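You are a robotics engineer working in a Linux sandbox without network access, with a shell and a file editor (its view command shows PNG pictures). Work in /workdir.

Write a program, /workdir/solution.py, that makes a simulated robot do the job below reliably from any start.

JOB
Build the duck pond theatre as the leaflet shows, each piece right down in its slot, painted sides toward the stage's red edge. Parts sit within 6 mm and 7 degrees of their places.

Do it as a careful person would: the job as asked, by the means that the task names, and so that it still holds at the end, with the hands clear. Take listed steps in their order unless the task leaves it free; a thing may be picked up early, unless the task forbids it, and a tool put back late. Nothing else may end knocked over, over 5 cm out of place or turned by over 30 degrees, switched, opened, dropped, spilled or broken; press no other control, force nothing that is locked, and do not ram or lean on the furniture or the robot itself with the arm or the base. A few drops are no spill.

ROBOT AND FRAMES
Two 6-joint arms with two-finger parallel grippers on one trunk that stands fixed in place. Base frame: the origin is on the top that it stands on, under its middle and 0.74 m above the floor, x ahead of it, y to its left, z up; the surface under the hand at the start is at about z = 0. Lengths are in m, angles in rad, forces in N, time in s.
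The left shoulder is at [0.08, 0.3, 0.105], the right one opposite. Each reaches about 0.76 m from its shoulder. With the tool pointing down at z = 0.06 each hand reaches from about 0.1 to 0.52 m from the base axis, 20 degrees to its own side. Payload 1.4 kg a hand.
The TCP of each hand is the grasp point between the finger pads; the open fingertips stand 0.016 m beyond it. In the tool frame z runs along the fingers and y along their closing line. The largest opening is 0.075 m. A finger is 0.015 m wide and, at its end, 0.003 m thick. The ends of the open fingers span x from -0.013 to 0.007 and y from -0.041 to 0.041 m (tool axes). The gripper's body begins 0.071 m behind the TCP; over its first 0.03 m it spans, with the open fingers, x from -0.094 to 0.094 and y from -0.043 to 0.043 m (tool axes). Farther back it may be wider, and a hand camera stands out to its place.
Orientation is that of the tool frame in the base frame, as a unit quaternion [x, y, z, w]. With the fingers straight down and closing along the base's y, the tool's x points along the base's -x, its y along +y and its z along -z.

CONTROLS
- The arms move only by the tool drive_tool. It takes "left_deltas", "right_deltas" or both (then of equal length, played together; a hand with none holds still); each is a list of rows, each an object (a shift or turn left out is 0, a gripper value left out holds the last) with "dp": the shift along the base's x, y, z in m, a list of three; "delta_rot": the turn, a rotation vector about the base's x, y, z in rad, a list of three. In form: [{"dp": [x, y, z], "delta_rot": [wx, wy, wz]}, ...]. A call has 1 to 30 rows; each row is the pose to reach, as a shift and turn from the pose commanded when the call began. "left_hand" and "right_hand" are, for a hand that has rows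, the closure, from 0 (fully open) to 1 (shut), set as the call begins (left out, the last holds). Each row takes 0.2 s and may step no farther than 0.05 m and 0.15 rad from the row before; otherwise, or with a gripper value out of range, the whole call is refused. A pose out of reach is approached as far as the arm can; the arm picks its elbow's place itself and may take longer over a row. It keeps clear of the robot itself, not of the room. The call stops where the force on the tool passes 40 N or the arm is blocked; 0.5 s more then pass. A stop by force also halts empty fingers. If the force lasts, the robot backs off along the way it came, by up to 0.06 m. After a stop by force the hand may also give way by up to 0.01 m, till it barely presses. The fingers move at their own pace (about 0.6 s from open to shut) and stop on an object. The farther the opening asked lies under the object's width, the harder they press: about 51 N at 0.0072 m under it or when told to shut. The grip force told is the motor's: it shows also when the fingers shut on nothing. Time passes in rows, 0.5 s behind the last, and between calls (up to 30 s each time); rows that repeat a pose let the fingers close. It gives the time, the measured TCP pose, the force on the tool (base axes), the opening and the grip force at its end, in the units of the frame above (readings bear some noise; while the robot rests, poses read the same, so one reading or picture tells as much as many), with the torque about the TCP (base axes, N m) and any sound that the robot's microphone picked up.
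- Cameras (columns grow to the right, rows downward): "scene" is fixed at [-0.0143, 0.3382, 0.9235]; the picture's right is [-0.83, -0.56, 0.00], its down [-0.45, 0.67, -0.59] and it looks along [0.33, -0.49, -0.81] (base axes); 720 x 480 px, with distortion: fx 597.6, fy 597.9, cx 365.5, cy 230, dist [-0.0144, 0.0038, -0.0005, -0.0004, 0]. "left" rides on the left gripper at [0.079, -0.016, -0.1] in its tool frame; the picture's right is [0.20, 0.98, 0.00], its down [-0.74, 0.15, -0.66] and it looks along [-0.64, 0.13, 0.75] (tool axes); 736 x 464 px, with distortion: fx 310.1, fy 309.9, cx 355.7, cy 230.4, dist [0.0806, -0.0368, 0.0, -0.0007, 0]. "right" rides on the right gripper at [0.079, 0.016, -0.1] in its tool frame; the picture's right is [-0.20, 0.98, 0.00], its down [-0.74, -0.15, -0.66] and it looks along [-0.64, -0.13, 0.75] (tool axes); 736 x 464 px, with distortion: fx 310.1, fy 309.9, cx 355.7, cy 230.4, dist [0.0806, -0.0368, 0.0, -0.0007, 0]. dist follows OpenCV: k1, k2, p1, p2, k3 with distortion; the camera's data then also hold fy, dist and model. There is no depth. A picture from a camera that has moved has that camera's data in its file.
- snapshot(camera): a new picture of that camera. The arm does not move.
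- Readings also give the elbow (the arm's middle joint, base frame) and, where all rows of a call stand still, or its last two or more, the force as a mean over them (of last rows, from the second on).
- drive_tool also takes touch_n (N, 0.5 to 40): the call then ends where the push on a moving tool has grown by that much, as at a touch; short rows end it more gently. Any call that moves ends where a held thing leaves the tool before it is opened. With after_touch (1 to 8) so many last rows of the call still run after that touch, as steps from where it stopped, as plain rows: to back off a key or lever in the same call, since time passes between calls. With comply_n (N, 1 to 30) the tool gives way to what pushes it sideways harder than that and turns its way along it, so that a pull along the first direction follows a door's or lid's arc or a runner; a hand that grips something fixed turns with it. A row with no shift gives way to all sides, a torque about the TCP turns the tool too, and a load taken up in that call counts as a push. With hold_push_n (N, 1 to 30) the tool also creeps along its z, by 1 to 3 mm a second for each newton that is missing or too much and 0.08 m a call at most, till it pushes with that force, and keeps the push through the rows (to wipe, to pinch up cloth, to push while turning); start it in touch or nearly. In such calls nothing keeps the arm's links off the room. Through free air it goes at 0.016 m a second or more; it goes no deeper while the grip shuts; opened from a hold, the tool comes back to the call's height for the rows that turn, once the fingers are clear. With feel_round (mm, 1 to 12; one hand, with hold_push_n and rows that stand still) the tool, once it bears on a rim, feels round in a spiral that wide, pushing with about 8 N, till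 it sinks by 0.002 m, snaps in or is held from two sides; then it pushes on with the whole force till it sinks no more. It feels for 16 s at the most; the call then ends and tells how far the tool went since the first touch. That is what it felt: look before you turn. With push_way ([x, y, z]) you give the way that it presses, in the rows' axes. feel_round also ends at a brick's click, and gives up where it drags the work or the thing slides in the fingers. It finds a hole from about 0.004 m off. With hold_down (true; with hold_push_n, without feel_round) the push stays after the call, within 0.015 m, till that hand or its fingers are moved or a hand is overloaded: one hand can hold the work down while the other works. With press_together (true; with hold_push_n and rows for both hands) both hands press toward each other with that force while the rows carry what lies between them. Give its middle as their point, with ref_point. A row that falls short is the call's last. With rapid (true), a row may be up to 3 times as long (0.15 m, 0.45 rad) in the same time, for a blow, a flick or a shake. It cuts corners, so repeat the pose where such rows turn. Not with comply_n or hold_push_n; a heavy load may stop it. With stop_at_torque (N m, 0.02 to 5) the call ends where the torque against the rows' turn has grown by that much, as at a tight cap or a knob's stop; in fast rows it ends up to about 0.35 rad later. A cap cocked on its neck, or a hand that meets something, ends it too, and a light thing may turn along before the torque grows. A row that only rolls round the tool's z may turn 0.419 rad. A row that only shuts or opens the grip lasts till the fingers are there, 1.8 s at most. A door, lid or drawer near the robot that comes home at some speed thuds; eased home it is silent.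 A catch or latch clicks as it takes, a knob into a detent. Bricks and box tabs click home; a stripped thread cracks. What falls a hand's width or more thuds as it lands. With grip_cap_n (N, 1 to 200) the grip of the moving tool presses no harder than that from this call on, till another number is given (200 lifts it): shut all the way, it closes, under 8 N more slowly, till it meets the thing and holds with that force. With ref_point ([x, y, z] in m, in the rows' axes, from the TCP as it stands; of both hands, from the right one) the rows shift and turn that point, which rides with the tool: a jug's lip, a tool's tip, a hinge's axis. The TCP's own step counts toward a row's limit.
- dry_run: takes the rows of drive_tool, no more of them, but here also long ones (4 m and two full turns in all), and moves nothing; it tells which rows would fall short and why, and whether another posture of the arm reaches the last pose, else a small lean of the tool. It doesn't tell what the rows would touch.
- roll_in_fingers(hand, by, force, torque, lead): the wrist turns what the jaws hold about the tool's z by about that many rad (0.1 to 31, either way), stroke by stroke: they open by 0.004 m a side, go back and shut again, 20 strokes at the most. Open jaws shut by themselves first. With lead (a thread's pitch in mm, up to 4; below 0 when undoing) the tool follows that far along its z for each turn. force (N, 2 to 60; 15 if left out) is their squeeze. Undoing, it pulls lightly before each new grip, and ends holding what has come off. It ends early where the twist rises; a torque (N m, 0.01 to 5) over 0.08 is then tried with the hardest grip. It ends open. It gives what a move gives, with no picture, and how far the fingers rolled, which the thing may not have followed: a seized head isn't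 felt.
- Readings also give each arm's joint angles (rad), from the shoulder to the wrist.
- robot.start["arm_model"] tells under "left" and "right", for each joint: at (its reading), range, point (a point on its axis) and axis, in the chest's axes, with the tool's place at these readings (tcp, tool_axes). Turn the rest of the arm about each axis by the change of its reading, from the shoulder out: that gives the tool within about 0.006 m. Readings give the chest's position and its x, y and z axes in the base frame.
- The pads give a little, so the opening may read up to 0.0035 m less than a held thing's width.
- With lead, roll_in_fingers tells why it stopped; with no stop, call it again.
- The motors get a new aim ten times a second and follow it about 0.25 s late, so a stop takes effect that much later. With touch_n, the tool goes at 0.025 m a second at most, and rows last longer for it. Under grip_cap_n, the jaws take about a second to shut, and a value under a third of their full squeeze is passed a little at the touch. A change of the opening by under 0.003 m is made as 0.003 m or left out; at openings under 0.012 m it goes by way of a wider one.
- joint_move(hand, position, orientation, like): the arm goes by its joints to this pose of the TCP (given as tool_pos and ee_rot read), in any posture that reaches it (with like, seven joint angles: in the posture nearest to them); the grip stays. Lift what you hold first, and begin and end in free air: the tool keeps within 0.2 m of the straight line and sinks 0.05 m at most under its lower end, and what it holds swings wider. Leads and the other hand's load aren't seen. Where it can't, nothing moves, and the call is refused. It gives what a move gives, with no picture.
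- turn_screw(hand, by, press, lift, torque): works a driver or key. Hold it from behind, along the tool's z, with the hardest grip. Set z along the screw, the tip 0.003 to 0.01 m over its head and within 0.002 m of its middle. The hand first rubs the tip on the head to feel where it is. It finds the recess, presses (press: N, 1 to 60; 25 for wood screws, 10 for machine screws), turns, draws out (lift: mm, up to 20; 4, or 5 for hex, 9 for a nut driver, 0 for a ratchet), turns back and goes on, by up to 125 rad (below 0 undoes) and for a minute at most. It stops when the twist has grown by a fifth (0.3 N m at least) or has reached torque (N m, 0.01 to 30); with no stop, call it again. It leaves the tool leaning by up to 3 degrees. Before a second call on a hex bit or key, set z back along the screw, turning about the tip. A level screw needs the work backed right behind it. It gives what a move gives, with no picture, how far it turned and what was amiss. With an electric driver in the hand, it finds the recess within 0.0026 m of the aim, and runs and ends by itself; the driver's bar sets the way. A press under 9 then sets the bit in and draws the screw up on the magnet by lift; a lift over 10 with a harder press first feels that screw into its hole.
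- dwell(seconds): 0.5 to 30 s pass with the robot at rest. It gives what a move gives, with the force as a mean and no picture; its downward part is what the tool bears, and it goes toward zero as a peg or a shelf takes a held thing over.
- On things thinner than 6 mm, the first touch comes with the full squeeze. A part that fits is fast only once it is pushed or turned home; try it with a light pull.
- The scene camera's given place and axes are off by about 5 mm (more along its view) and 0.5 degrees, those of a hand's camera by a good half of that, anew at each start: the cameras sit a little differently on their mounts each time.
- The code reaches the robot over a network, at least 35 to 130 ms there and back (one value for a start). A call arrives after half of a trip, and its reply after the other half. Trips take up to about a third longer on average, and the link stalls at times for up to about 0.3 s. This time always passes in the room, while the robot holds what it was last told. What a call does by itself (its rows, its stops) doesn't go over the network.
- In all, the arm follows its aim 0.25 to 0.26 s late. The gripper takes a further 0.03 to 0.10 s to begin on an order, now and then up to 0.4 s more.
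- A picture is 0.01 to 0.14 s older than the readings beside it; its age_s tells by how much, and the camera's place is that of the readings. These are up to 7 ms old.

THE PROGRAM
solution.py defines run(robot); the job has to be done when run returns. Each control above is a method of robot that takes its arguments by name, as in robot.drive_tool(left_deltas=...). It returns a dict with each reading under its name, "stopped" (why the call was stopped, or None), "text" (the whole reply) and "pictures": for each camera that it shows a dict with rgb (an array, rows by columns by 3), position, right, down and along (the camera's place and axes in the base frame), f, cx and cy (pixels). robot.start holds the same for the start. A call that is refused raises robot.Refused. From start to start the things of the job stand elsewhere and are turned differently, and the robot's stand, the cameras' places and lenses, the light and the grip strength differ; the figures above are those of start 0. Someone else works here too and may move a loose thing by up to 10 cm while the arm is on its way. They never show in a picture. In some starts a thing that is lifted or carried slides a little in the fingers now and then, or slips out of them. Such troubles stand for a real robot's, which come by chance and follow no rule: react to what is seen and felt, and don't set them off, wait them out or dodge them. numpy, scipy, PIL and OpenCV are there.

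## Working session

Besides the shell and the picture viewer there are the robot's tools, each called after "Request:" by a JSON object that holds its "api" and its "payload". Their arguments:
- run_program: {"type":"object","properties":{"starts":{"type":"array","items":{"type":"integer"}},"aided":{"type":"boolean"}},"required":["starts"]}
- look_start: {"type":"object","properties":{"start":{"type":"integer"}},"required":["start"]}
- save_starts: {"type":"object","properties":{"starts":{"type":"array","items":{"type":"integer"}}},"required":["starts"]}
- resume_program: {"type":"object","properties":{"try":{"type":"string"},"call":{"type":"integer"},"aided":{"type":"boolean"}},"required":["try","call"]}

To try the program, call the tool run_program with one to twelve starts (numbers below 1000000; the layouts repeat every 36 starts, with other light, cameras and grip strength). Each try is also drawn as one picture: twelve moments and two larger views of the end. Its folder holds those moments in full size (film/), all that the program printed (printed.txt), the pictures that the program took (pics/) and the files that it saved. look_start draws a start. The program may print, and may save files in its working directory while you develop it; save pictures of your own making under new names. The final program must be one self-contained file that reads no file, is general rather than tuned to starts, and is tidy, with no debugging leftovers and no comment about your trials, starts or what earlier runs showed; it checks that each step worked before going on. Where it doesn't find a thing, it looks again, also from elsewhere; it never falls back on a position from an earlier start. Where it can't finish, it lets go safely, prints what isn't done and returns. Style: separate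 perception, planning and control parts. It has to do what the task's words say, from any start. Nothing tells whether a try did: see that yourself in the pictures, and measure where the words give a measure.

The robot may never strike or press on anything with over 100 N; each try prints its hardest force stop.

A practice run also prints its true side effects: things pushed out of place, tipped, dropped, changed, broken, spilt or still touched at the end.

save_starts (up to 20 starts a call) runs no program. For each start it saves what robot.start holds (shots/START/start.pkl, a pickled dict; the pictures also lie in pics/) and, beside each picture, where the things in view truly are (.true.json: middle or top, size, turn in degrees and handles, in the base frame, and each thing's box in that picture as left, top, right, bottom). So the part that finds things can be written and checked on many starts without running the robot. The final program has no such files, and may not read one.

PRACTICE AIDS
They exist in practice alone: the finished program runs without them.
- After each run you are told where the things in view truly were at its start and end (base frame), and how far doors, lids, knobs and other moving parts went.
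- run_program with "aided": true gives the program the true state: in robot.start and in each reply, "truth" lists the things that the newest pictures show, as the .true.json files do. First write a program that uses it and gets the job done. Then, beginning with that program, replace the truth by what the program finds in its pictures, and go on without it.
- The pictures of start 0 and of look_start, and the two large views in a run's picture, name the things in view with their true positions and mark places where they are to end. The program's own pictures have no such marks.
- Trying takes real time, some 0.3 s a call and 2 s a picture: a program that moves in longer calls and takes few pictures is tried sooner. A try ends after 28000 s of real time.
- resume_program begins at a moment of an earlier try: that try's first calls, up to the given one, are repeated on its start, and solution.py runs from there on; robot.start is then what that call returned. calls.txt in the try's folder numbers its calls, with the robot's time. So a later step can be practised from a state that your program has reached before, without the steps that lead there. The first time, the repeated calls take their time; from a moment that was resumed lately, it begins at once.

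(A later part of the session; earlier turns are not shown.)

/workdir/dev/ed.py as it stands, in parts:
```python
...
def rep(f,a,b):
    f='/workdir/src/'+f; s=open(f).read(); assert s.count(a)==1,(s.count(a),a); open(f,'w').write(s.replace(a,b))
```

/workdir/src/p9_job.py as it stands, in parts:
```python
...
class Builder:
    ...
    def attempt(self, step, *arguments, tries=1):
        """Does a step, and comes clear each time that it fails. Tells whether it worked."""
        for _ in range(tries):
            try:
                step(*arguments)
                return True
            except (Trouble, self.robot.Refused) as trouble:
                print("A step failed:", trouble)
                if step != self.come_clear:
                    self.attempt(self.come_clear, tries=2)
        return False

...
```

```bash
scores = np.log(np.maximum(offsets @ unit(np.asarray(facing, float)), 1e-3) / lengths)
scores -= np.abs(np.log(lengths / distance))''')
w(f,503,'''
best += [(scores[k] + 3 * share_seen(cameras[k]), q[k]) for k in order]
best = sorted(best, key=lambda option: -option[0])[:5]''')
f='p8_control'
w(f,60,'''
self.belief.note(self.robot.joint_move(
    hand=self.hand, position=tool[:3, 3].tolist(), like=np.insert(q, 2, 0).tolist(),
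    orientation=Rotation.from_matrix(tool[:3, :3]).as_quat().tolist()))''',2)
w(f,92,'''
closure = float(np.clip(1 - gap / WIDEST_GAP, 0, 1))
self.send([self.command] * rows, grip_cap_n=force, **{self.hand + "_hand": closure})''')
f='p9_job'
w(f,72,'''
"""Looks at the theatre from one side to see how these pieces stand. Tells of each whether it was there."""''')
w(f,80,'''
joined = self.world.bearers(piece) + self.world.riders(piece)
sight[piece] = self.eyes.examine(view, piece, *joined).get(piece)''')
w(f,98,'''
table = itertools.product((0.14, -0.04, -0.2), (-0.25, 0, 0.25), [0])
spots = itertools.cycle([thing.middle * (1, 1, 0), *table])''')
w(f,111,'''
hand = self.nearest_empty_hand(points[:, 1].mean() + 0.2 * side)''',2)
w(f,114,'''
distance = 0.26 if thing.lost else np.clip(size, 0.17, 0.26)
self.watch(hand, points, (-0.7, side, 1), distance=distance, room=0.03)''')
w(f,120,'''
"""Finds the board and parks the arms. Where the fixed camera does not show it, the hands look from above."""''')
w(f,129,'''
spots = self.world.stage.outline(20)
self.go(hand, choose_view(self.world, self.space(hand), hand, spots, UP, self.rng, 0.36, 0.039))''')
w(f,144,'''
for (x, y), (u, v), distance in self.FIRST_LOOKS:''')
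w(f,166,'''
"""Looks at a held piece with the other hand's camera; at its seat too, if it heads there by these angles."""''')
w(f,172,'''
near = (piece, *self.world.bearers(piece))
return self.watch(hand, points, piece.pose[:3, :3] @ facing, near, space, distance=distance).get(piece)''')
w(f,179,'''
seen = self.watch_held(piece, facing, heading)
if seen or (slide > 0.01 and self.eyes.find_swung(self.eyes.last_view, piece)):''')
w(f,188,'''
hands = sorted(HANDS, key=lambda hand: hand == self.world.holder(piece))
sights = [self.look(hand, *near).get(piece) for hand in hands]''')
w(f,305,'''
heights = part.gate + np.arange(0.006, 0.06, 0.004)
q = space.solve(np.array([self.tool_for(piece, height, part.offset) for height in heights]))
passable = np.minimum.accumulate(yielding.clearance(q)) > -0.002
room = np.where(passable, np.minimum(space.clearance(q), 0.022), -1)''',2)
w(f,361,'''
doubt = World.TIPPED if piece.part.hangs else World.IN_SLOT
self.belief.reset(bearer.name, doubt, bearer.part.seat, "stage")''')
w(f,420,'''
if piece.part.hangs:
    home = self.world.standoff(piece) > -0.0045
else:
    home = self.world.is_seated(piece, piece.part.gate - 0.003)''')
w(f,474,'''
"""Takes a piece. One that has to be taken by its edges may first be slid to where they hold better."""''')
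for f,edits in R.items():
    p='/workdir/src/%s.py'%f; L=open('/workdir/dev/src_v10/%s.py'%f).read().split('\n')
    for n,count,text in sorted(edits,reverse=True):
        ind=' '*(len(L[n-1])-len(L[n-1].lstrip()))
        L[n-1:n-1+count]=[ind+t for t in text.split('\n')]
    open(p,'w').write('\n'.join(L))
import sys; sys.path.insert(0,'/workdir/dev')
from ed import *
rep('p5_belief.py','''    DRIFT = np.array([0.0012, 0.0009, 0.0012, 0.002, 0.002, 0.003])
''','''    DRIFT = np.array([0.0012, 0.0009, 0.0012, 0.002, 0.002, 0.003])
    FLEX, PLAY = (0, 0.0008, 0.0012, 0.007, 0.013, 0), (0.002, 0, 0, 0.001, 0.001, 0)
''')
rep('p9_job.py','''    FEELERS = np.array([(0, 0), (0, 0), (1, 0), (-1, 0), (0, 1.3), (0, -1.3)]) * MM
''','''    FEELERS = np.array([(0, 0), (0, 0), (1, 0), (-1, 0), (0, 1.3), (0, -1.3)]) * MM
    # For the left hand, and mirrored for the right: at which spot of the board, from which side, from how far.
    FIRST_LOOKS = (((0.03, 0.12), (-0.3, 0.2), 0.33), ((0, 0), (0, 1), 0.25), ((0.03, 0.2), (-0.8, -0.3), 0.25))
''')
rep('p9_job.py','''    def go(self, hand, q):
''','''    def nearest_empty_hand(self, y):
        hands = [hand for hand in HANDS if not self.world.held_by(hand)]
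        return min(hands, key=lambda hand: abs(self.belief.stand(hand)[1, 3] + CHAINS[hand].foot[1] - y))

    def go(self, hand, q):
''')
rep('p4_edges.py','''            for _ in range(2):
                centre = np.zeros(len(self.state)) if _ == 0 else centre
''','''            centre = np.zeros(len(self.state))
            for _ in range(2):
''')
rep('p4_edges.py','0.3 * width @ width.T * 0.6','0.18 * width @ width.T')
rep('p7_plan.py','''            self.open.near_seat(piece, play), shut.near_seat(piece, play)
''','''            self.open.near_seat(piece, play)
            shut.near_seat(piece, play)
''')
E
python3 dev/wrap1.py && python3 dev/build.py /tmp/final.py && awk 'length>120' /tmp/final.py; python3 dev/unused.py /tmp/final.py; diff -r dev/src_v10 src | grep -v '^---' | cut -c1-170 | head -420
```

```text
2846 lines
unused def run 2840
diff -r dev/src_v10/p1_geometry.py src/p1_geometry.py
225c225,226
<         colours = self.colours[np.where(painted, self.painting[self._cells(origin + near[:, None] * rays)], odd.astype(int))]
>         painting = self.painting[self._cells(origin + near[:, None] * rays)]
>         colours = self.colours[np.where(painted, painting, odd.astype(int))]
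232,233c233,236
<         loops = [(self.outline, self.low[2]), (self.outline, self.high[2])] + [(decal, *painted) for decal in self.decals]
<         lines = [(np.r_[a, w], np.r_[b, w], *normals) for loop, w, *normals in loops for a, b in zip(loop, np.roll(loop, -1, 0))]
>         loops = [(self.outline, self.low[2]), (self.outline, self.high[2])]
>         loops += [(decal, *painted) for decal in self.decals]
>         lines = [(np.r_[a, w], np.r_[b, w], *normals)
>                  for loop, w, *normals in loops for a, b in zip(loop, np.roll(loop, -1, 0))]
diff -r dev/src_v10/p2_kit.py src/p2_kit.py
63,64c63,64
<     stalks = [[(12.8, 0), (14.6, 25.8), (-14.6, 25.8), (-12.8, 0)], rectangle(-3.2, 3.2, 20, 44), rectangle(8, 12, 20, 30),
<               rectangle(-12, -8, 20, 30)]
>     stalks = [[(12.8, 0), (14.6, 25.8), (-14.6, 25.8), (-12.8, 0)],
>               rectangle(-3.2, 3.2, 20, 44), rectangle(8, 12, 20, 30), rectangle(-12, -8, 20, 30)]
71c71,72
<     disc = Prism(star(0, 0, 21, 17.2, 12, 15), (-5.4, -2.4), ORANGE, rim, CARD_BACK, [(ellipse(0, 0, 14.6), (240, 200, 25))])
>     face = (ellipse(0, 0, 14.6), (240, 200, 25))
>     disc = Prism(star(0, 0, 21, 17.2, 12, 15), (-5.4, -2.4), ORANGE, rim, CARD_BACK, [face])
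89c90,91
<     return Shape([Prism(outline, (-6.5, 6.5), RED, CARD_EDGE, CARD_BACK, [(rectangle(-128, 128, 0, 4), YELLOW)] + stars)])
>     band = (rectangle(-128, 128, 0, 4), YELLOW)
>     return Shape([Prism(outline, (-6.5, 6.5), RED, CARD_EDGE, CARD_BACK, [band] + stars)])
96c98,99
<     It goes in leaning forward by so many rad, and so many more for each mm of height, to spare the wrist or a neighbour.
>     It goes in leaning forward by so many rad, and so many more for each mm of height, to spare the wrist
>     or a neighbour.
130c133,134
<         Part("arch", arch_shape(), (162, 0, MAT_TOP), (-84, 0, STAGE_TOP + PILLAR_HEIGHT), 108, 10, 0, ["left pillar", "right pillar"]),
>         Part("arch", arch_shape(), (162, 0, MAT_TOP), (-84, 0, STAGE_TOP + PILLAR_HEIGHT), 108, 10, 0,
>              ["left pillar", "right pillar"]),
139,140c143,146
<         decals += [(rectangle(x - half, x + half, y - size / 2 - rim, y + size / 2 + rim), colour) for x, y, size in slots]
<     return Shape([Prism(rectangle(-98.5, 98, -130, 130), (MAT_TOP, STAGE_TOP), POND, (110, 95, 65), (140, 48, 42), decals, True)])
>         decals += [(rectangle(x - half, x + half, y - size / 2 - rim, y + size / 2 + rim), colour)
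>                    for x, y, size in slots]
>     outline, side, front = rectangle(-98.5, 98, -130, 130), (110, 95, 65), (140, 48, 42)
>     return Shape([Prism(outline, (MAT_TOP, STAGE_TOP), POND, side, front, decals, flat=True)])
diff -r dev/src_v10/p3_robot.py src/p3_robot.py
7,9c7,10
< FINGER = np.array([(16, -4.4, 6.1, 0, 3), (4, -15.6, 6.1, 0, 5), (-5.7, -23.7, 6.1, 0.3, 6.5), (-49.6, -65.5, 6.6, 3.6, 22.9)])
< FINGER_SHAPES = {side: Shape([Wedge(*np.multiply(pair, (1, 1, 1, side, side)), DARK) for pair in zip(FINGER, FINGER[1:])])
<                  for side in (1, -1)}
> FINGER = np.array([(16, -4.4, 6.1, 0, 3), (4, -15.6, 6.1, 0, 5), (-5.7, -23.7, 6.1, 0.3, 6.5),
>                    (-49.6, -65.5, 6.6, 3.6, 22.9)])
> FINGER_SHAPES = {side: Shape([Wedge(*np.multiply(pair, (1, 1, 1, side, side)), DARK)
>                               for pair in zip(FINGER, FINGER[1:])]) for side in (1, -1)}
26c27,28
< PAD = np.array([(x, 0, z) for z, back in ((14.5, -5), (10, -9), (5, -14), (0, -17)) for x in np.linspace(back, 5, 4)]) * MM
> PAD = MM * np.array([(x, 0, z) for z, back in ((14.5, -5), (10, -9), (5, -14), (0, -17))
>                      for x in np.linspace(back, 5, 4)])
46c48,49
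<         rigid = [(x, *ring) for x in np.linspace(-89, 2, 9) for side in (1, -1) for ring in ((38 * side, -77, 6), (30 * side, -67, 5.5))]
>         rigid = [(x, *ring) for x in np.linspace(-89, 2, 9) for side in (1, -1)
>                  for ring in ((38 * side, -77, 6), (30 * side, -67, 5.5))]
68c71,72
<         axes = [self.side * turret[..., 2]] + [turret[..., 1]] * 3 + [-self.side * wrist[..., 2], self.side * head[..., 0]]
>         axes = [self.side * turret[..., 2], turret[..., 1], turret[..., 1], turret[..., 1],
>                 -self.side * wrist[..., 2], self.side * head[..., 0]]
94,95c98,100
<         return np.stack([self.side * yaw, shoulder, elbow, pitch - shoulder - elbow + np.pi / 2, np.pi / 2 - self.side * swing,
<                          self.side * np.arctan2(rest[..., 2, 1], rest[..., 1, 1])], -1)
>         roll = np.arctan2(rest[..., 2, 1], rest[..., 1, 1])
>         return np.stack([self.side * yaw, shoulder, elbow, pitch - shoulder - elbow + np.pi / 2,
>                          np.pi / 2 - self.side * swing, self.side * roll], -1)
100,101c105,106
<         out = (self.SHOULDER + self.UPPER * np.sin(q[..., 1]) + self.FORE[0] * np.sin(fore) - self.FORE[2] * np.cos(fore)
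<                + self.WRIST * np.sin(fore + q[..., 3]))
>         out = (self.SHOULDER + self.UPPER * np.sin(q[..., 1]) + self.FORE[0] * np.sin(fore)
>                - self.FORE[2] * np.cos(fore) + self.WRIST * np.sin(fore + q[..., 3]))
diff -r dev/src_v10/p4_edges.py src/p4_edges.py
93c93,94
<     colours = np.where((np.abs(floor(origin, rays)[:, :2]) < TABLE_REACH * MM).all(1)[:, None], TABLE, WALL).astype(float)
>     on_table = (np.abs(floor(origin, rays)[:, :2]) < TABLE_REACH * MM).all(1)
>     colours = np.where(on_table[:, None], TABLE, WALL).astype(float)
152c153,154
<         self.clarity = np.clip([(close.max((1, 2)) - 40) / 50, (250 - close.min((1, 2))) / 25, (self.heights - 0.1) / 0.15], 0, 1).prod(0)
>         bright, unglared = (close.max((1, 2)) - 40) / 50, (250 - close.min((1, 2))) / 25
>         self.clarity = np.clip([bright, unglared, (self.heights - 0.1) / 0.15], 0, 1).prod(0)
220c222,223
<             doubts = [np.linalg.norm(np.einsum("nc,ncp->np", e.normals, r) @ width, axis=1) for e, r in zip(self.sets, rates)]
>             doubts = [np.linalg.norm(np.einsum("nc,ncp->np", edges.normals, rate) @ width, axis=1)
>                       for edges, rate in zip(self.sets, rates)]
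224a228
>             centre = np.zeros(len(self.state))
226d229
<                 centre = np.zeros(len(self.state)) if _ == 0 else centre
233c236
<                 width = np.linalg.cholesky(0.7 * np.cov(best.T).reshape(width.shape) + 0.3 * width @ width.T * 0.6)
>                 width = np.linalg.cholesky(0.7 * np.cov(best.T).reshape(width.shape) + 0.18 * width @ width.T)
diff -r dev/src_v10/p4b_finder.py src/p4b_finder.py
15c15,16
<     return np.minimum(np.linalg.norm(seen - expected, axis=-1) / (0.07 + 0.36 * np.linalg.norm(expected[..., :3], axis=-1)), 1)
>     tolerance = 0.07 + 0.36 * np.linalg.norm(expected[..., :3], axis=-1)
>     return np.minimum(np.linalg.norm(seen - expected, axis=-1) / tolerance, 1)
35c36,37
<         patches += [(eye + far * ray, area * side, colour) for far, ray, colour in zip(reach, rays, colours / lit(side[None], UP)) if np.isfinite(far)]
>         patches += [(eye + far * ray, area * side, colour)
>                     for far, ray, colour in zip(reach, rays, colours / lit(side[None], UP)) if np.isfinite(far)]
40c42
<     """How high the table and what lies on it are between the robot's feet and the leaflet, and how they look from above."""
>     """The table and what lies on it between the robot's feet and the leaflet: heights, and the look from above."""
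51c53,54
<         return np.clip(np.rint((points[..., :2] - self.CORNER) / self.CELL).astype(int), 0, self.SIZE - 1) @ (self.SIZE[1], 1)
>         cells = np.rint((points[..., :2] - self.CORNER) / self.CELL).astype(int)
>         return np.clip(cells, 0, self.SIZE - 1) @ (self.SIZE[1], 1)
55c58,59
<         return ((points[..., :2] > self.CORNER) & (points[..., :2] < self.CORNER + self.CELL * self.SIZE + (beyond, 0))).all(-1)
>         far = self.CORNER + self.CELL * self.SIZE + (beyond, 0)
>         return ((points[..., :2] > self.CORNER) & (points[..., :2] < far)).all(-1)
91c95,96
<         shown = np.isinf(view.cover[::self.STRIDE, ::self.STRIDE].ravel()) & ground.holds(floor(self.eye, self.rays), 0.15)
>         shown = np.isinf(view.cover[::self.STRIDE, ::self.STRIDE].ravel())
>         shown &= ground.holds(floor(self.eye, self.rays), 0.15)
95c100,101
<         self.gains = shown * (self._unexplained(seen, expected, tint, shown) - misfit(hues(seen), hues(palette * tint)[:, None]))
>         unexplained = self._unexplained(seen, expected, tint, shown)
>         self.gains = shown * (unexplained - misfit(hues(seen), hues(palette * tint)[:, None]))
102,103c108,110
<         usual = hues(np.array([np.median(area, 0) if len(area) > 1500 else colour * tint for area, colour in zip(areas, palette)]))
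<         low, high = (spread_out(usual[kinds].reshape(*self.size[::-1], 4), np.ones((3, 3))).reshape(-1, 4) for spread_out in (cv2.erode, cv2.dilate))
>         usual = [np.median(area, 0) if len(area) > 1500 else colour * tint for area, colour in zip(areas, palette)]
>         image = hues(np.array(usual))[kinds].reshape(*self.size[::-1], 4)
>         low, high = (spread_out(image, np.ones((3, 3))).reshape(-1, 4) for spread_out in (cv2.erode, cv2.dilate))
141c148,149
<         odds = np.maximum(clues.gains.reshape(2, self.shaded, -1).max(0), 0) ** 2 * np.bincount(self.kinds)[:, None] + 1e-12
>         gains = np.maximum(clues.gains.reshape(2, self.shaded, -1).max(0), 0)
>         odds = gains ** 2 * np.bincount(self.kinds)[:, None] + 1e-12
159c167,168
<             frames = pose(frames[:, :3, 3] + steps[:, :3], Rotation.from_rotvec(steps[:, 3:]).as_matrix() @ frames[:, :3, :3])
>             turns = Rotation.from_rotvec(steps[:, 3:]).as_matrix()
>             frames = pose(frames[:, :3, 3] + steps[:, :3], turns @ frames[:, :3, :3])
diff -r dev/src_v10/p5_belief.py src/p5_belief.py
16a17
>     FLEX, PLAY = (0, 0.0008, 0.0012, 0.007, 0.013, 0), (0.002, 0, 0, 0.001, 0.001, 0)
26,27c27,28
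<             self.reset((hand, "flex"), spread(0, 0.0004, 0.0005, 0.003, 0.005, 0), values=(0, 0.0008, 0.0012, 0.007, 0.013, 0))
<             self.reset((hand, "play"), spread(0.001, 0, 0, 0.0015, 0.0015, 0.001), values=(0.002, 0, 0, 0.001, 0.001, 0))
>             self.reset((hand, "flex"), spread(0, 0.0004, 0.0005, 0.003, 0.005, 0), values=self.FLEX)
>             self.reset((hand, "play"), spread(0.001, 0, 0, 0.0015, 0.0015, 0.001), values=self.PLAY)
91c92
<         """The frame that a piece's pose is kept in: that of a hand, of another thing or, with no carrier, of the board."""
>         """The frame that a piece's pose is kept in: that of a hand, of another thing or else of the board."""
138c139
<         """A piece that hangs free in a hand has this plane of it midway between the pads, whatever was thought before."""
>         """A piece that hangs free in a hand has this plane of it midway between the pads."""
diff -r dev/src_v10/p6_eyes.py src/p6_eyes.py
32,33c32,35
<         self.stage, self.leaflet = Thing("stage", stage_shape(kit), [0]), Thing("leaflet", leaflet_shape(), [LEAFLET_LEAN])
<         self.pieces = {part.name: Thing(part.name, part.shape, [np.pi / 2, -np.pi / 2] + [0] * part.stands, part) for part in kit}
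>         self.stage = Thing("stage", stage_shape(kit), [0])
>         self.leaflet = Thing("leaflet", leaflet_shape(), [LEAFLET_LEAN])
>         self.pieces = {part.name: Thing(part.name, part.shape, [np.pi / 2, -np.pi / 2] + [0] * part.stands, part)
>                        for part in kit}
57c59,60
<         racked = thing.part and not thing.part.stands and (np.abs(difference(thing.pose, thing.part.rack)) < [0.008] * 3 + [0.15] * 3).all()
>         racked = (thing.part and not thing.part.stands
>                   and (np.abs(difference(thing.pose, thing.part.rack)) < [0.008] * 3 + [0.15] * 3).all())
63c66,67
<         turns = spread(0, 0, 0, *(2 * shift / np.linalg.norm((thing.shape.high - thing.shape.low) * (1 - np.eye(3)), axis=1)))
>         levers = np.linalg.norm((thing.shape.high - thing.shape.low) * (1 - np.eye(3)), axis=1)
>         turns = spread(0, 0, 0, *(2 * shift / levers))
100c104,105
<         return [rider for rider in self.pieces.values() if self.belief.carriers[rider.name] == piece.name and not rider.lost]
>         return [rider for rider in self.pieces.values()
>                 if self.belief.carriers[rider.name] == piece.name and not rider.lost]
124c129,130
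<             self.belief.reset(thing.name, self.TIPPED, inverse(self.belief.frame(thing.part.carrier)) @ frame, thing.part.carrier)
>             carrier = thing.part.carrier
>             self.belief.reset(thing.name, self.TIPPED, inverse(self.belief.frame(carrier)) @ frame, carrier)
136c142,143
<         return carry(inverse(self.belief.where(piece.part.rests_on[0])) @ self.belief.where(piece.name), (0, 0, -HOOK_LENGTH * MM))[0]
>         on_bearer = inverse(self.belief.where(piece.part.rests_on[0])) @ self.belief.where(piece.name)
>         return carry(on_bearer, (0, 0, -HOOK_LENGTH * MM))[0]
139c146
<         """What a camera should see while the piece goes in: the piece here and in its seat, and the two ends of that."""
>         """What a camera should see while the piece goes in: the piece here and in its seat, and the ends of that."""
141c148,149
<         ends = itertools.product([-0.012], np.add.outer((-span, span), (-0.005, 0.005)).ravel(), np.array([2, 4, 6, 8]) * MM - drop)
>         across, heights = np.add.outer((-span, span), (-0.005, 0.005)).ravel(), np.array([2, 4, 6, 8]) * MM - drop
>         ends = itertools.product([-0.012], across, heights)
162c170,171
<         return sorted((piece for piece in self.pieces.values() if not self.is_done(piece)), key=lambda piece: not self.holder(piece))
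>         pieces = [piece for piece in self.pieces.values() if not self.is_done(piece)]
>         return sorted(pieces, key=lambda piece: not self.holder(piece))
174,175c183,184
<         belief = self.belief
<         return carry(belief.stand(hand), CHAINS[hand].balls(belief.joints(hand) if q is None else q, gap or belief.gaps[hand]))
>         q = self.belief.joints(hand) if q is None else q
>         return carry(self.belief.stand(hand), CHAINS[hand].balls(q, gap or self.belief.gaps[hand]))
217c226,227
<         rates, covariance = self.belief.rates([view.camera] + [thing.name for thing in things]), self.belief.covariance.copy()
>         rates = self.belief.rates([view.camera] + [thing.name for thing in things])
>         covariance = self.belief.covariance.copy()
241c251,253
<             if count > (60 if target is self.world.stage else 20) and share < (0.85 if loose and self.world.holder(target) else 0.68):
< truncated lines 202-217 >
...      guesses = itertools.product(world.usual_places(thing) + proposals, (0.003, 0.007))
>         best = max(itertools.starmap(trial, guesses), key=lambda finding: finding.merit)
301c316
<         """Looks for a held piece at all the angles that it may have swung to between the pads. Tells whether it was there."""
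>         """Looks for a held piece at all the angles that it may have swung to. Tells whether it was there."""
332c347,348
<             self.belief.absorb(np.eye(len(self.belief.state))[self.belief.blocks[name]], prior, best.root @ best.state, best.covariance())
>             rates = np.eye(len(self.belief.state))[self.belief.blocks[name]]
>             self.belief.absorb(rates, prior, best.root @ best.state, best.covariance())
diff -r dev/src_v10/p7_plan.py src/p7_plan.py
41c41,42
<         self.world, self.hand, self.chain, self.gap, self.stand = world, hand, CHAINS[hand], gap, world.belief.stand(hand)
>         self.world, self.hand, self.gap = world, hand, gap
>         self.chain, self.stand = CHAINS[hand], world.belief.stand(hand)
51c52,53
<         self.rivals.append((self.world.arm_balls(other(self.hand), q, gap), self.world.read_balls(other(self.hand), q, gap)))
>         rival = other(self.hand)
>         self.rivals.append((self.world.arm_balls(rival, q, gap), self.world.read_balls(rival, q, gap)))
84c86,87
<                 reckoned = between(self.world.read_balls(self.hand, q[near], self.gap), self.chain.radii, read, self.chain.berth)
>                 own = self.world.read_balls(self.hand, q[near], self.gap)
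>                 reckoned = between(own, self.chain.radii, read, self.chain.berth)
143c146,147
<             gains = self.space.clearance(nodes) + 0.1 * self.space.tool(nodes)[:, 2, 3] + 0.04 * np.minimum(self.space.margin(nodes), 0.3)
>             gains = (self.space.clearance(nodes) + 0.1 * self.space.tool(nodes)[:, 2, 3]
>                      + 0.04 * np.minimum(self.space.margin(nodes), 0.3))
161c165,166
<                 node = branch[-1] + (aim - branch[-1]) * min(1, self.rng.uniform(0.04, 0.16) / self.length(aim - branch[-1]))
>                 step = aim - branch[-1]
>                 node = branch[-1] + step * min(1, self.rng.uniform(0.04, 0.16) / self.length(step))
190c195,197
<         return (np.zeros(3), np.eye(3)[0]) if self.by_faces else (carry(self.tool, FINGERTIP), unit(self.tool[:3, 1] * (0, 1, 1)))
>         if self.by_faces:
>             return np.zeros(3), np.eye(3)[0]
>         return carry(self.tool, FINGERTIP), unit(self.tool[:3, 1] * (0, 1, 1))
228c235,236
<     return Pinches(np.concatenate([pinches.tools @ lean for lean in leans]), (pinches.marks - [[1], [0], [0], [1]]).ravel(), pinches.width)
>     marks = (pinches.marks - [[1], [0], [0], [1]]).ravel()
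>     return Pinches(np.concatenate([pinches.tools @ lean for lean in leans]), marks, pinches.width)
248c256,257
<         marks = 100 * facing[first, second] - 120 * abs(middle[1]) + 600 * np.minimum(bites, 0.008) - 6 * np.abs(skews) - 3 * np.abs(tilts)
>         marks = (100 * facing[first, second] - 120 * abs(middle[1]) + 600 * np.minimum(bites, 0.008)
>                  - 6 * np.abs(skews) - 3 * np.abs(tilts))
257c266,267
<         places = [world.goal(piece) @ piece.part.way_in(h) if at_seat else shifted(piece.pose, h * UP) for h in (0, rise)]
>         places = [world.goal(piece) @ piece.part.way_in(height) if at_seat else shifted(piece.pose, height * UP)
>                   for height in (0, rise)]
263c273,274
<             self.open.near_seat(piece, play), shut.near_seat(piece, play)
>             self.open.near_seat(piece, play)
>             shut.near_seat(piece, play)
273c284,285
<             self.marks[batch] = np.where(least > room, 7 * np.minimum(margins[batch], 0.2) + 400 * np.minimum(least, 0.005), -np.inf)
>             marks = 7 * np.minimum(margins[batch], 0.2) + 400 * np.minimum(least, 0.005)
>             self.marks[batch] = np.where(least > room, marks, -np.inf)
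284a297,298
>     if not world.is_pinched(piece):
>         return False
286c300
<     return world.is_pinched(piece) and np.isfinite(Station(world, piece, world.holder(piece), held, -0.0015, SLOT_PLAY, True).marks[0])
>     return np.isfinite(Station(world, piece, world.holder(piece), held, -0.0015, SLOT_PLAY, True).marks[0])
306c320,321
<                        between(giver.balls(q[0]), radii, taker.balls(q[1]), berth), between(read[0], radii, read[1], berth)], 0)
>                        between(giver.balls(q[0]), radii, taker.balls(q[1]), berth),
>                        between(read[0], radii, read[1], berth)], 0)
309,310c324,326
<             sides = [Space(world, grasp.hand, grasp.open_gap, without=[piece], extra=[Body(piece.shape, frames[k])],
<                            alone=True).beside(rival[k], max(give.open_gap, take.open_gap)) for grasp, rival in zip(grasps, q[::-1])]
>             offered, widest = [Body(piece.shape, frames[k])], max(give.open_gap, take.open_gap)
>             sides = [Space(world, grasp.hand, grasp.open_gap, without=[piece], extra=offered, alone=True)
>                      .beside(rival[k], widest) for grasp, rival in zip(grasps, q[::-1])]
323c339,340
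<     a, b = (np.array([carry(g.tool, CHAINS[g.hand].hand_balls(g.open_gap)[few]) for g in grasps]) for grasps in (firsts, seconds))
>     a, b = (np.array([carry(grasp.tool, CHAINS[grasp.hand].hand_balls(grasp.open_gap)[few]) for grasp in grasps])
>             for grasps in (firsts, seconds))
341,342c358,361
<         options = [(self.faces.marks[k] + both[k], hand, k) for hand in starts
<                    for both in [np.minimum(starts[hand].marks, self.goals[hand].marks)] for k in np.flatnonzero(np.isfinite(both))]
>         options = []
>         for hand, start in starts.items():
>             marks = self.faces.marks + np.minimum(start.marks, self.goals[hand].marks)
>             options += [(marks[k], hand, k) for k in np.flatnonzero(np.isfinite(marks))]
356,357c375,378
<             firsts = {hand: [grasp for pinches in choices for grasp in
<                              self._some(hand, pinches, self.station(hand, pinches, at_seat=False), 400 // len(choices))] for hand in HANDS}
>             firsts = {hand: [] for hand in HANDS}
>             for hand, pinches in itertools.product(HANDS, choices):
>                 station = self.station(hand, pinches, at_seat=False)
>                 firsts[hand] += self._some(hand, pinches, station, 400 // len(choices))
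360c381,382
<         long = (chain for hand in firsts for chain in self._chains(firsts[hand], self._some(other(hand), self.faces, None, 300), lasts[hand]))
>         long = (chain for hand in firsts
>                 for chain in self._chains(firsts[hand], self._some(other(hand), self.faces, None, 300), lasts[hand]))
362c384,385
<             chains = (grasps for _, grasps in sorted(chains, key=lambda chain: -chain[0]) if grasps[0].has_exit() and grasps[-1].has_exit())
>             chains = (grasps for _, grasps in sorted(chains, key=lambda chain: -chain[0])
>                       if grasps[0].has_exit() and grasps[-1].has_exit())
390c413,414
<         return [(mark, (first, second, *third)) for mark, second, first, *third in zip(marks, seconds, *partners) if np.isfinite(mark)]
>         return [(mark, (first, second, *third))
>                 for mark, second, first, *third in zip(marks, seconds, *partners) if np.isfinite(mark)]
468c492,493
<     order = order[(space.margin(space.solve(tools[order])) > 0.15) & (np.abs(tools[order, :2, 3]) < (0.25, 0.5)).all(1)][:600]
>     on_table = (np.abs(tools[order, :2, 3]) < (0.25, 0.5)).all(1)
>     order = order[(space.margin(space.solve(tools[order])) > 0.15) & on_table][:600]
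480,481c505,506
<         slopes = local[..., :2] / np.maximum(local[..., 2:], 1e-3)
<         return np.minimum(1.05 - np.abs(slopes[..., 0]), np.minimum(slopes[..., 1] + 0.68, 0.6 * np.abs(slopes[..., 0]) - 0.05 - slopes[..., 1]))
>         x, y = np.moveaxis(local[..., :2] / np.maximum(local[..., 2:], 1e-3), -1, 0)
>         return np.minimum(1.05 - np.abs(x), np.minimum(y + 0.68, 0.6 * np.abs(x) - 0.05 - y))
497c522,523
<         scores = np.log(np.maximum(offsets @ unit(np.asarray(facing, float)), 1e-3) / lengths) - np.abs(np.log(lengths / distance))
>         scores = np.log(np.maximum(offsets @ unit(np.asarray(facing, float)), 1e-3) / lengths)
>         scores -= np.abs(np.log(lengths / distance))
503c529,530
<         best = sorted(best + [(scores[k] + 3 * share_seen(cameras[k]), q[k]) for k in order], key=lambda option: -option[0])[:5]
>         best += [(scores[k] + 3 * share_seen(cameras[k]), q[k]) for k in order]
>         best = sorted(best, key=lambda option: -option[0])[:5]
diff -r dev/src_v10/p8_control.py src/p8_control.py
60,61c60,62
<             self.belief.note(self.robot.joint_move(hand=self.hand, position=tool[:3, 3].tolist(), like=np.insert(q, 2, 0).tolist(),
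<                                                    orientation=Rotation.from_matrix(tool[:3, :3]).as_quat().tolist()))
>             self.belief.note(self.robot.joint_move(
>                 hand=self.hand, position=tool[:3, 3].tolist(), like=np.insert(q, 2, 0).tolist(),
>                 orientation=Rotation.from_matrix(tool[:3, :3]).as_quat().tolist()))
92c93,94
<         self.send([self.command] * rows, grip_cap_n=force, **{self.hand + "_hand": float(np.clip(1 - gap / WIDEST_GAP, 0, 1))})
>         closure = float(np.clip(1 - gap / WIDEST_GAP, 0, 1))
>         self.send([self.command] * rows, grip_cap_n=force, **{self.hand + "_hand": closure})
diff -r dev/src_v10/p9_job.py src/p9_job.py
10a11,12
>     # For the left hand, and mirrored for the right: at which spot of the board, from which side, from how far.
>     FIRST_LOOKS = (((0.03, 0.12), (-0.3, 0.2), 0.33), ((0, 0), (0, 1), 0.25), ((0.03, 0.2), (-0.8, -0.3), 0.25))
23a26,29
>     def nearest_empty_hand(self, y):
>         hands = [hand for hand in HANDS if not self.world.held_by(hand)]
>         return min(hands, key=lambda hand: abs(self.belief.stand(hand)[1, 3] + CHAINS[hand].foot[1] - y))
> 
72c78
<         """Looks at the theatre from one side to see how these pieces stand in it. Tells of each whether it was there."""
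>         """Looks at the theatre from one side to see how these pieces stand. Tells of each whether it was there."""
80c86,87
<             sight[piece] = self.eyes.examine(view, piece, *self.world.bearers(piece), *self.world.riders(piece)).get(piece)
>             joined = self.world.bearers(piece) + self.world.riders(piece)
>             sight[piece] = self.eyes.examine(view, piece, *joined).get(piece)
98c105,106
<         spots = itertools.cycle([thing.middle * (1, 1, 0), *itertools.product((0.14, -0.04, -0.2), (-0.25, 0, 0.25), [0])])
>         table = itertools.product((0.14, -0.04, -0.2), (-0.25, 0, 0.25), [0])
>         spots = itertools.cycle([thing.middle * (1, 1, 0), *table])
111,112c119
<             hands = [hand for hand in HANDS if not self.world.held_by(hand)]
<             hand = min(hands, key=lambda hand: abs(self.belief.stand(hand)[1, 3] + CHAINS[hand].foot[1] - points[:, 1].mean() - 0.2 * side))
>             hand = self.nearest_empty_hand(points[:, 1].mean() + 0.2 * side)
114c121,122
<             self.watch(hand, points, (-0.7, side, 1), distance=0.26 if thing.lost else np.clip(size, 0.17, 0.26), room=0.03)
>             distance = 0.26 if thing.lost else np.clip(size, 0.17, 0.26)
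>             self.watch(hand, points, (-0.7, side, 1), distance=distance, room=0.03)
120c128
<         """Finds the board and parks the arms. Where the fixed camera does not show it well, the hands look from above."""
>         """Finds the board and parks the arms. Where the fixed camera does not show it, the hands look from above."""
129c137,138
<                 self.go(hand, choose_view(self.world, self.space(hand), hand, self.world.stage.outline(20), UP, self.rng, 0.36, 0.039))
>                 spots = self.world.stage.outline(20)
>                 self.go(hand, choose_view(self.world, self.space(hand), hand, spots, UP, self.rng, 0.36, 0.039))
144c153
<             for (x, y), (u, v), distance in (((0.03, 0.12), (-0.3, 0.2), 0.33), ((0, 0), (0, 1), 0.25), ((0.03, 0.2), (-0.8, -0.3), 0.25)):
>             for (x, y), (u, v), distance in self.FIRST_LOOKS:
166c175
<         """Looks at a held piece with the other hand's camera, and at its seat if it is heading there by these joint angles."""
>         """Looks at a held piece with the other hand's camera; at its seat too, if it heads there by these angles."""
172c181,182
<         return self.watch(hand, points, piece.pose[:3, :3] @ facing, (piece, *self.world.bearers(piece)), space, distance=distance).get(piece)
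>         near = (piece, *self.world.bearers(piece))
>         return self.watch(hand, points, piece.pose[:3, :3] @ facing, near, space, distance=distance).get(piece)
179c189,190
<             if self.watch_held(piece, facing, heading) or slide > 0.01 and self.eyes.find_swung(self.eyes.last_view, piece):
>             seen = self.watch_held(piece, facing, heading)
>             if seen or (slide > 0.01 and self.eyes.find_swung(self.eyes.last_view, piece)):
188c199,200
<         sights = [self.look(hand, *near).get(piece) for hand in sorted(HANDS, key=lambda hand: hand == self.world.holder(piece))]
>         hands = sorted(HANDS, key=lambda hand: hand == self.world.holder(piece))
>         sights = [self.look(hand, *near).get(piece) for hand in hands]
305,306c317,320
<         q = space.solve(np.array([self.tool_for(piece, part.gate + rise, part.offset) for rise in np.arange(0.006, 0.06, 0.004)]))
<         room = np.where(np.minimum.accumulate(yielding.clearance(q)) > -0.002, np.minimum(space.clearance(q), 0.022), -1)
>         heights = part.gate + np.arange(0.006, 0.06, 0.004)
>         q = space.solve(np.array([self.tool_for(piece, height, part.offset) for height in heights]))
>         passable = np.minimum.accumulate(yielding.clearance(q)) > -0.002
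>         room = np.where(passable, np.minimum(space.clearance(q), 0.022), -1)
361c375,376
<                 self.belief.reset(bearer.name, World.TIPPED if piece.part.hangs else World.IN_SLOT, bearer.part.seat, "stage")
>                 doubt = World.TIPPED if piece.part.hangs else World.IN_SLOT
>                 self.belief.reset(bearer.name, doubt, bearer.part.seat, "stage")
420c435,438
<         home = self.world.standoff(piece) > -0.0045 if piece.part.hangs else self.world.is_seated(piece, piece.part.gate - 0.003)
>         if piece.part.hangs:
>             home = self.world.standoff(piece) > -0.0045
>         else:
>             home = self.world.is_seated(piece, piece.part.gate - 0.003)
474c492
<         """Takes a piece. One that has to be taken by its edges may first be slid to where the fingers get a better hold."""
>         """Takes a piece. One that has to be taken by its edges may first be slid to where they hold better."""
```

```bash
cd /workdir; python3 - <<'E'
import sys; sys.path.insert(0,'/workdir/dev')
from ed import *
rep('p9_job.py','may first be slid to where they hold better.','may first be slid for a better hold.')
rep('p9_job.py','except (Trouble, self.robot.Refused) as trouble:','except (Trouble, self.robot.Refused, ValueError) as trouble:')
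rep('p9_job.py','"""Does a step, and comes clear each time that it fails. Tells whether it worked."""','"""Does a step, and comes clear each time that it fails or has no solution. Tells whether it worked."""')
E
cp dev/sol_full.py solution.py; time python3 dev/fake.py 0 2>&1 | tail -25; python3 dev/build.py; grep -n "SAY\|REPORT\|STEP(" solution.py; grep -n "^\s*#" solution.py | grep -v "====" 
```

```text
UNFINISHED []
calls 518 real 111 in calls 1 cpu 110 MB 201
rows 4218
2846 lines
25:# Geometry
294:# The kit. All in mm. The board's frame: origin on the table under the stage's middle, x toward the back.
295:# A piece's frame: origin where its shoulder meets the middle of its tab, painted face toward -x.
480:# The robot: kinematics and shape
484:# Sections of a finger in the tool's frame (mm): z, x from and to, inner and outer face beyond half the gap.
617:# Perception: fitting the model's edges to pictures
903:# Perception: finding a thing anywhere in a picture
1089:# Perception: what is known of the arms' errors and of where things are
1245:# Perception: the world as seen
1603:# Planning
2139:# Control
2305:# The job
2314:    # For the left hand, and mirrored for the right: at which spot of the board, from which side, from how far.
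2323:    # Moving about
2354:    # Looking
2502:    # Taking
2600:    # Setting in
2750:    # The whole
real	1m51.300s
user	1m49.099s
sys	0m0.906s
```

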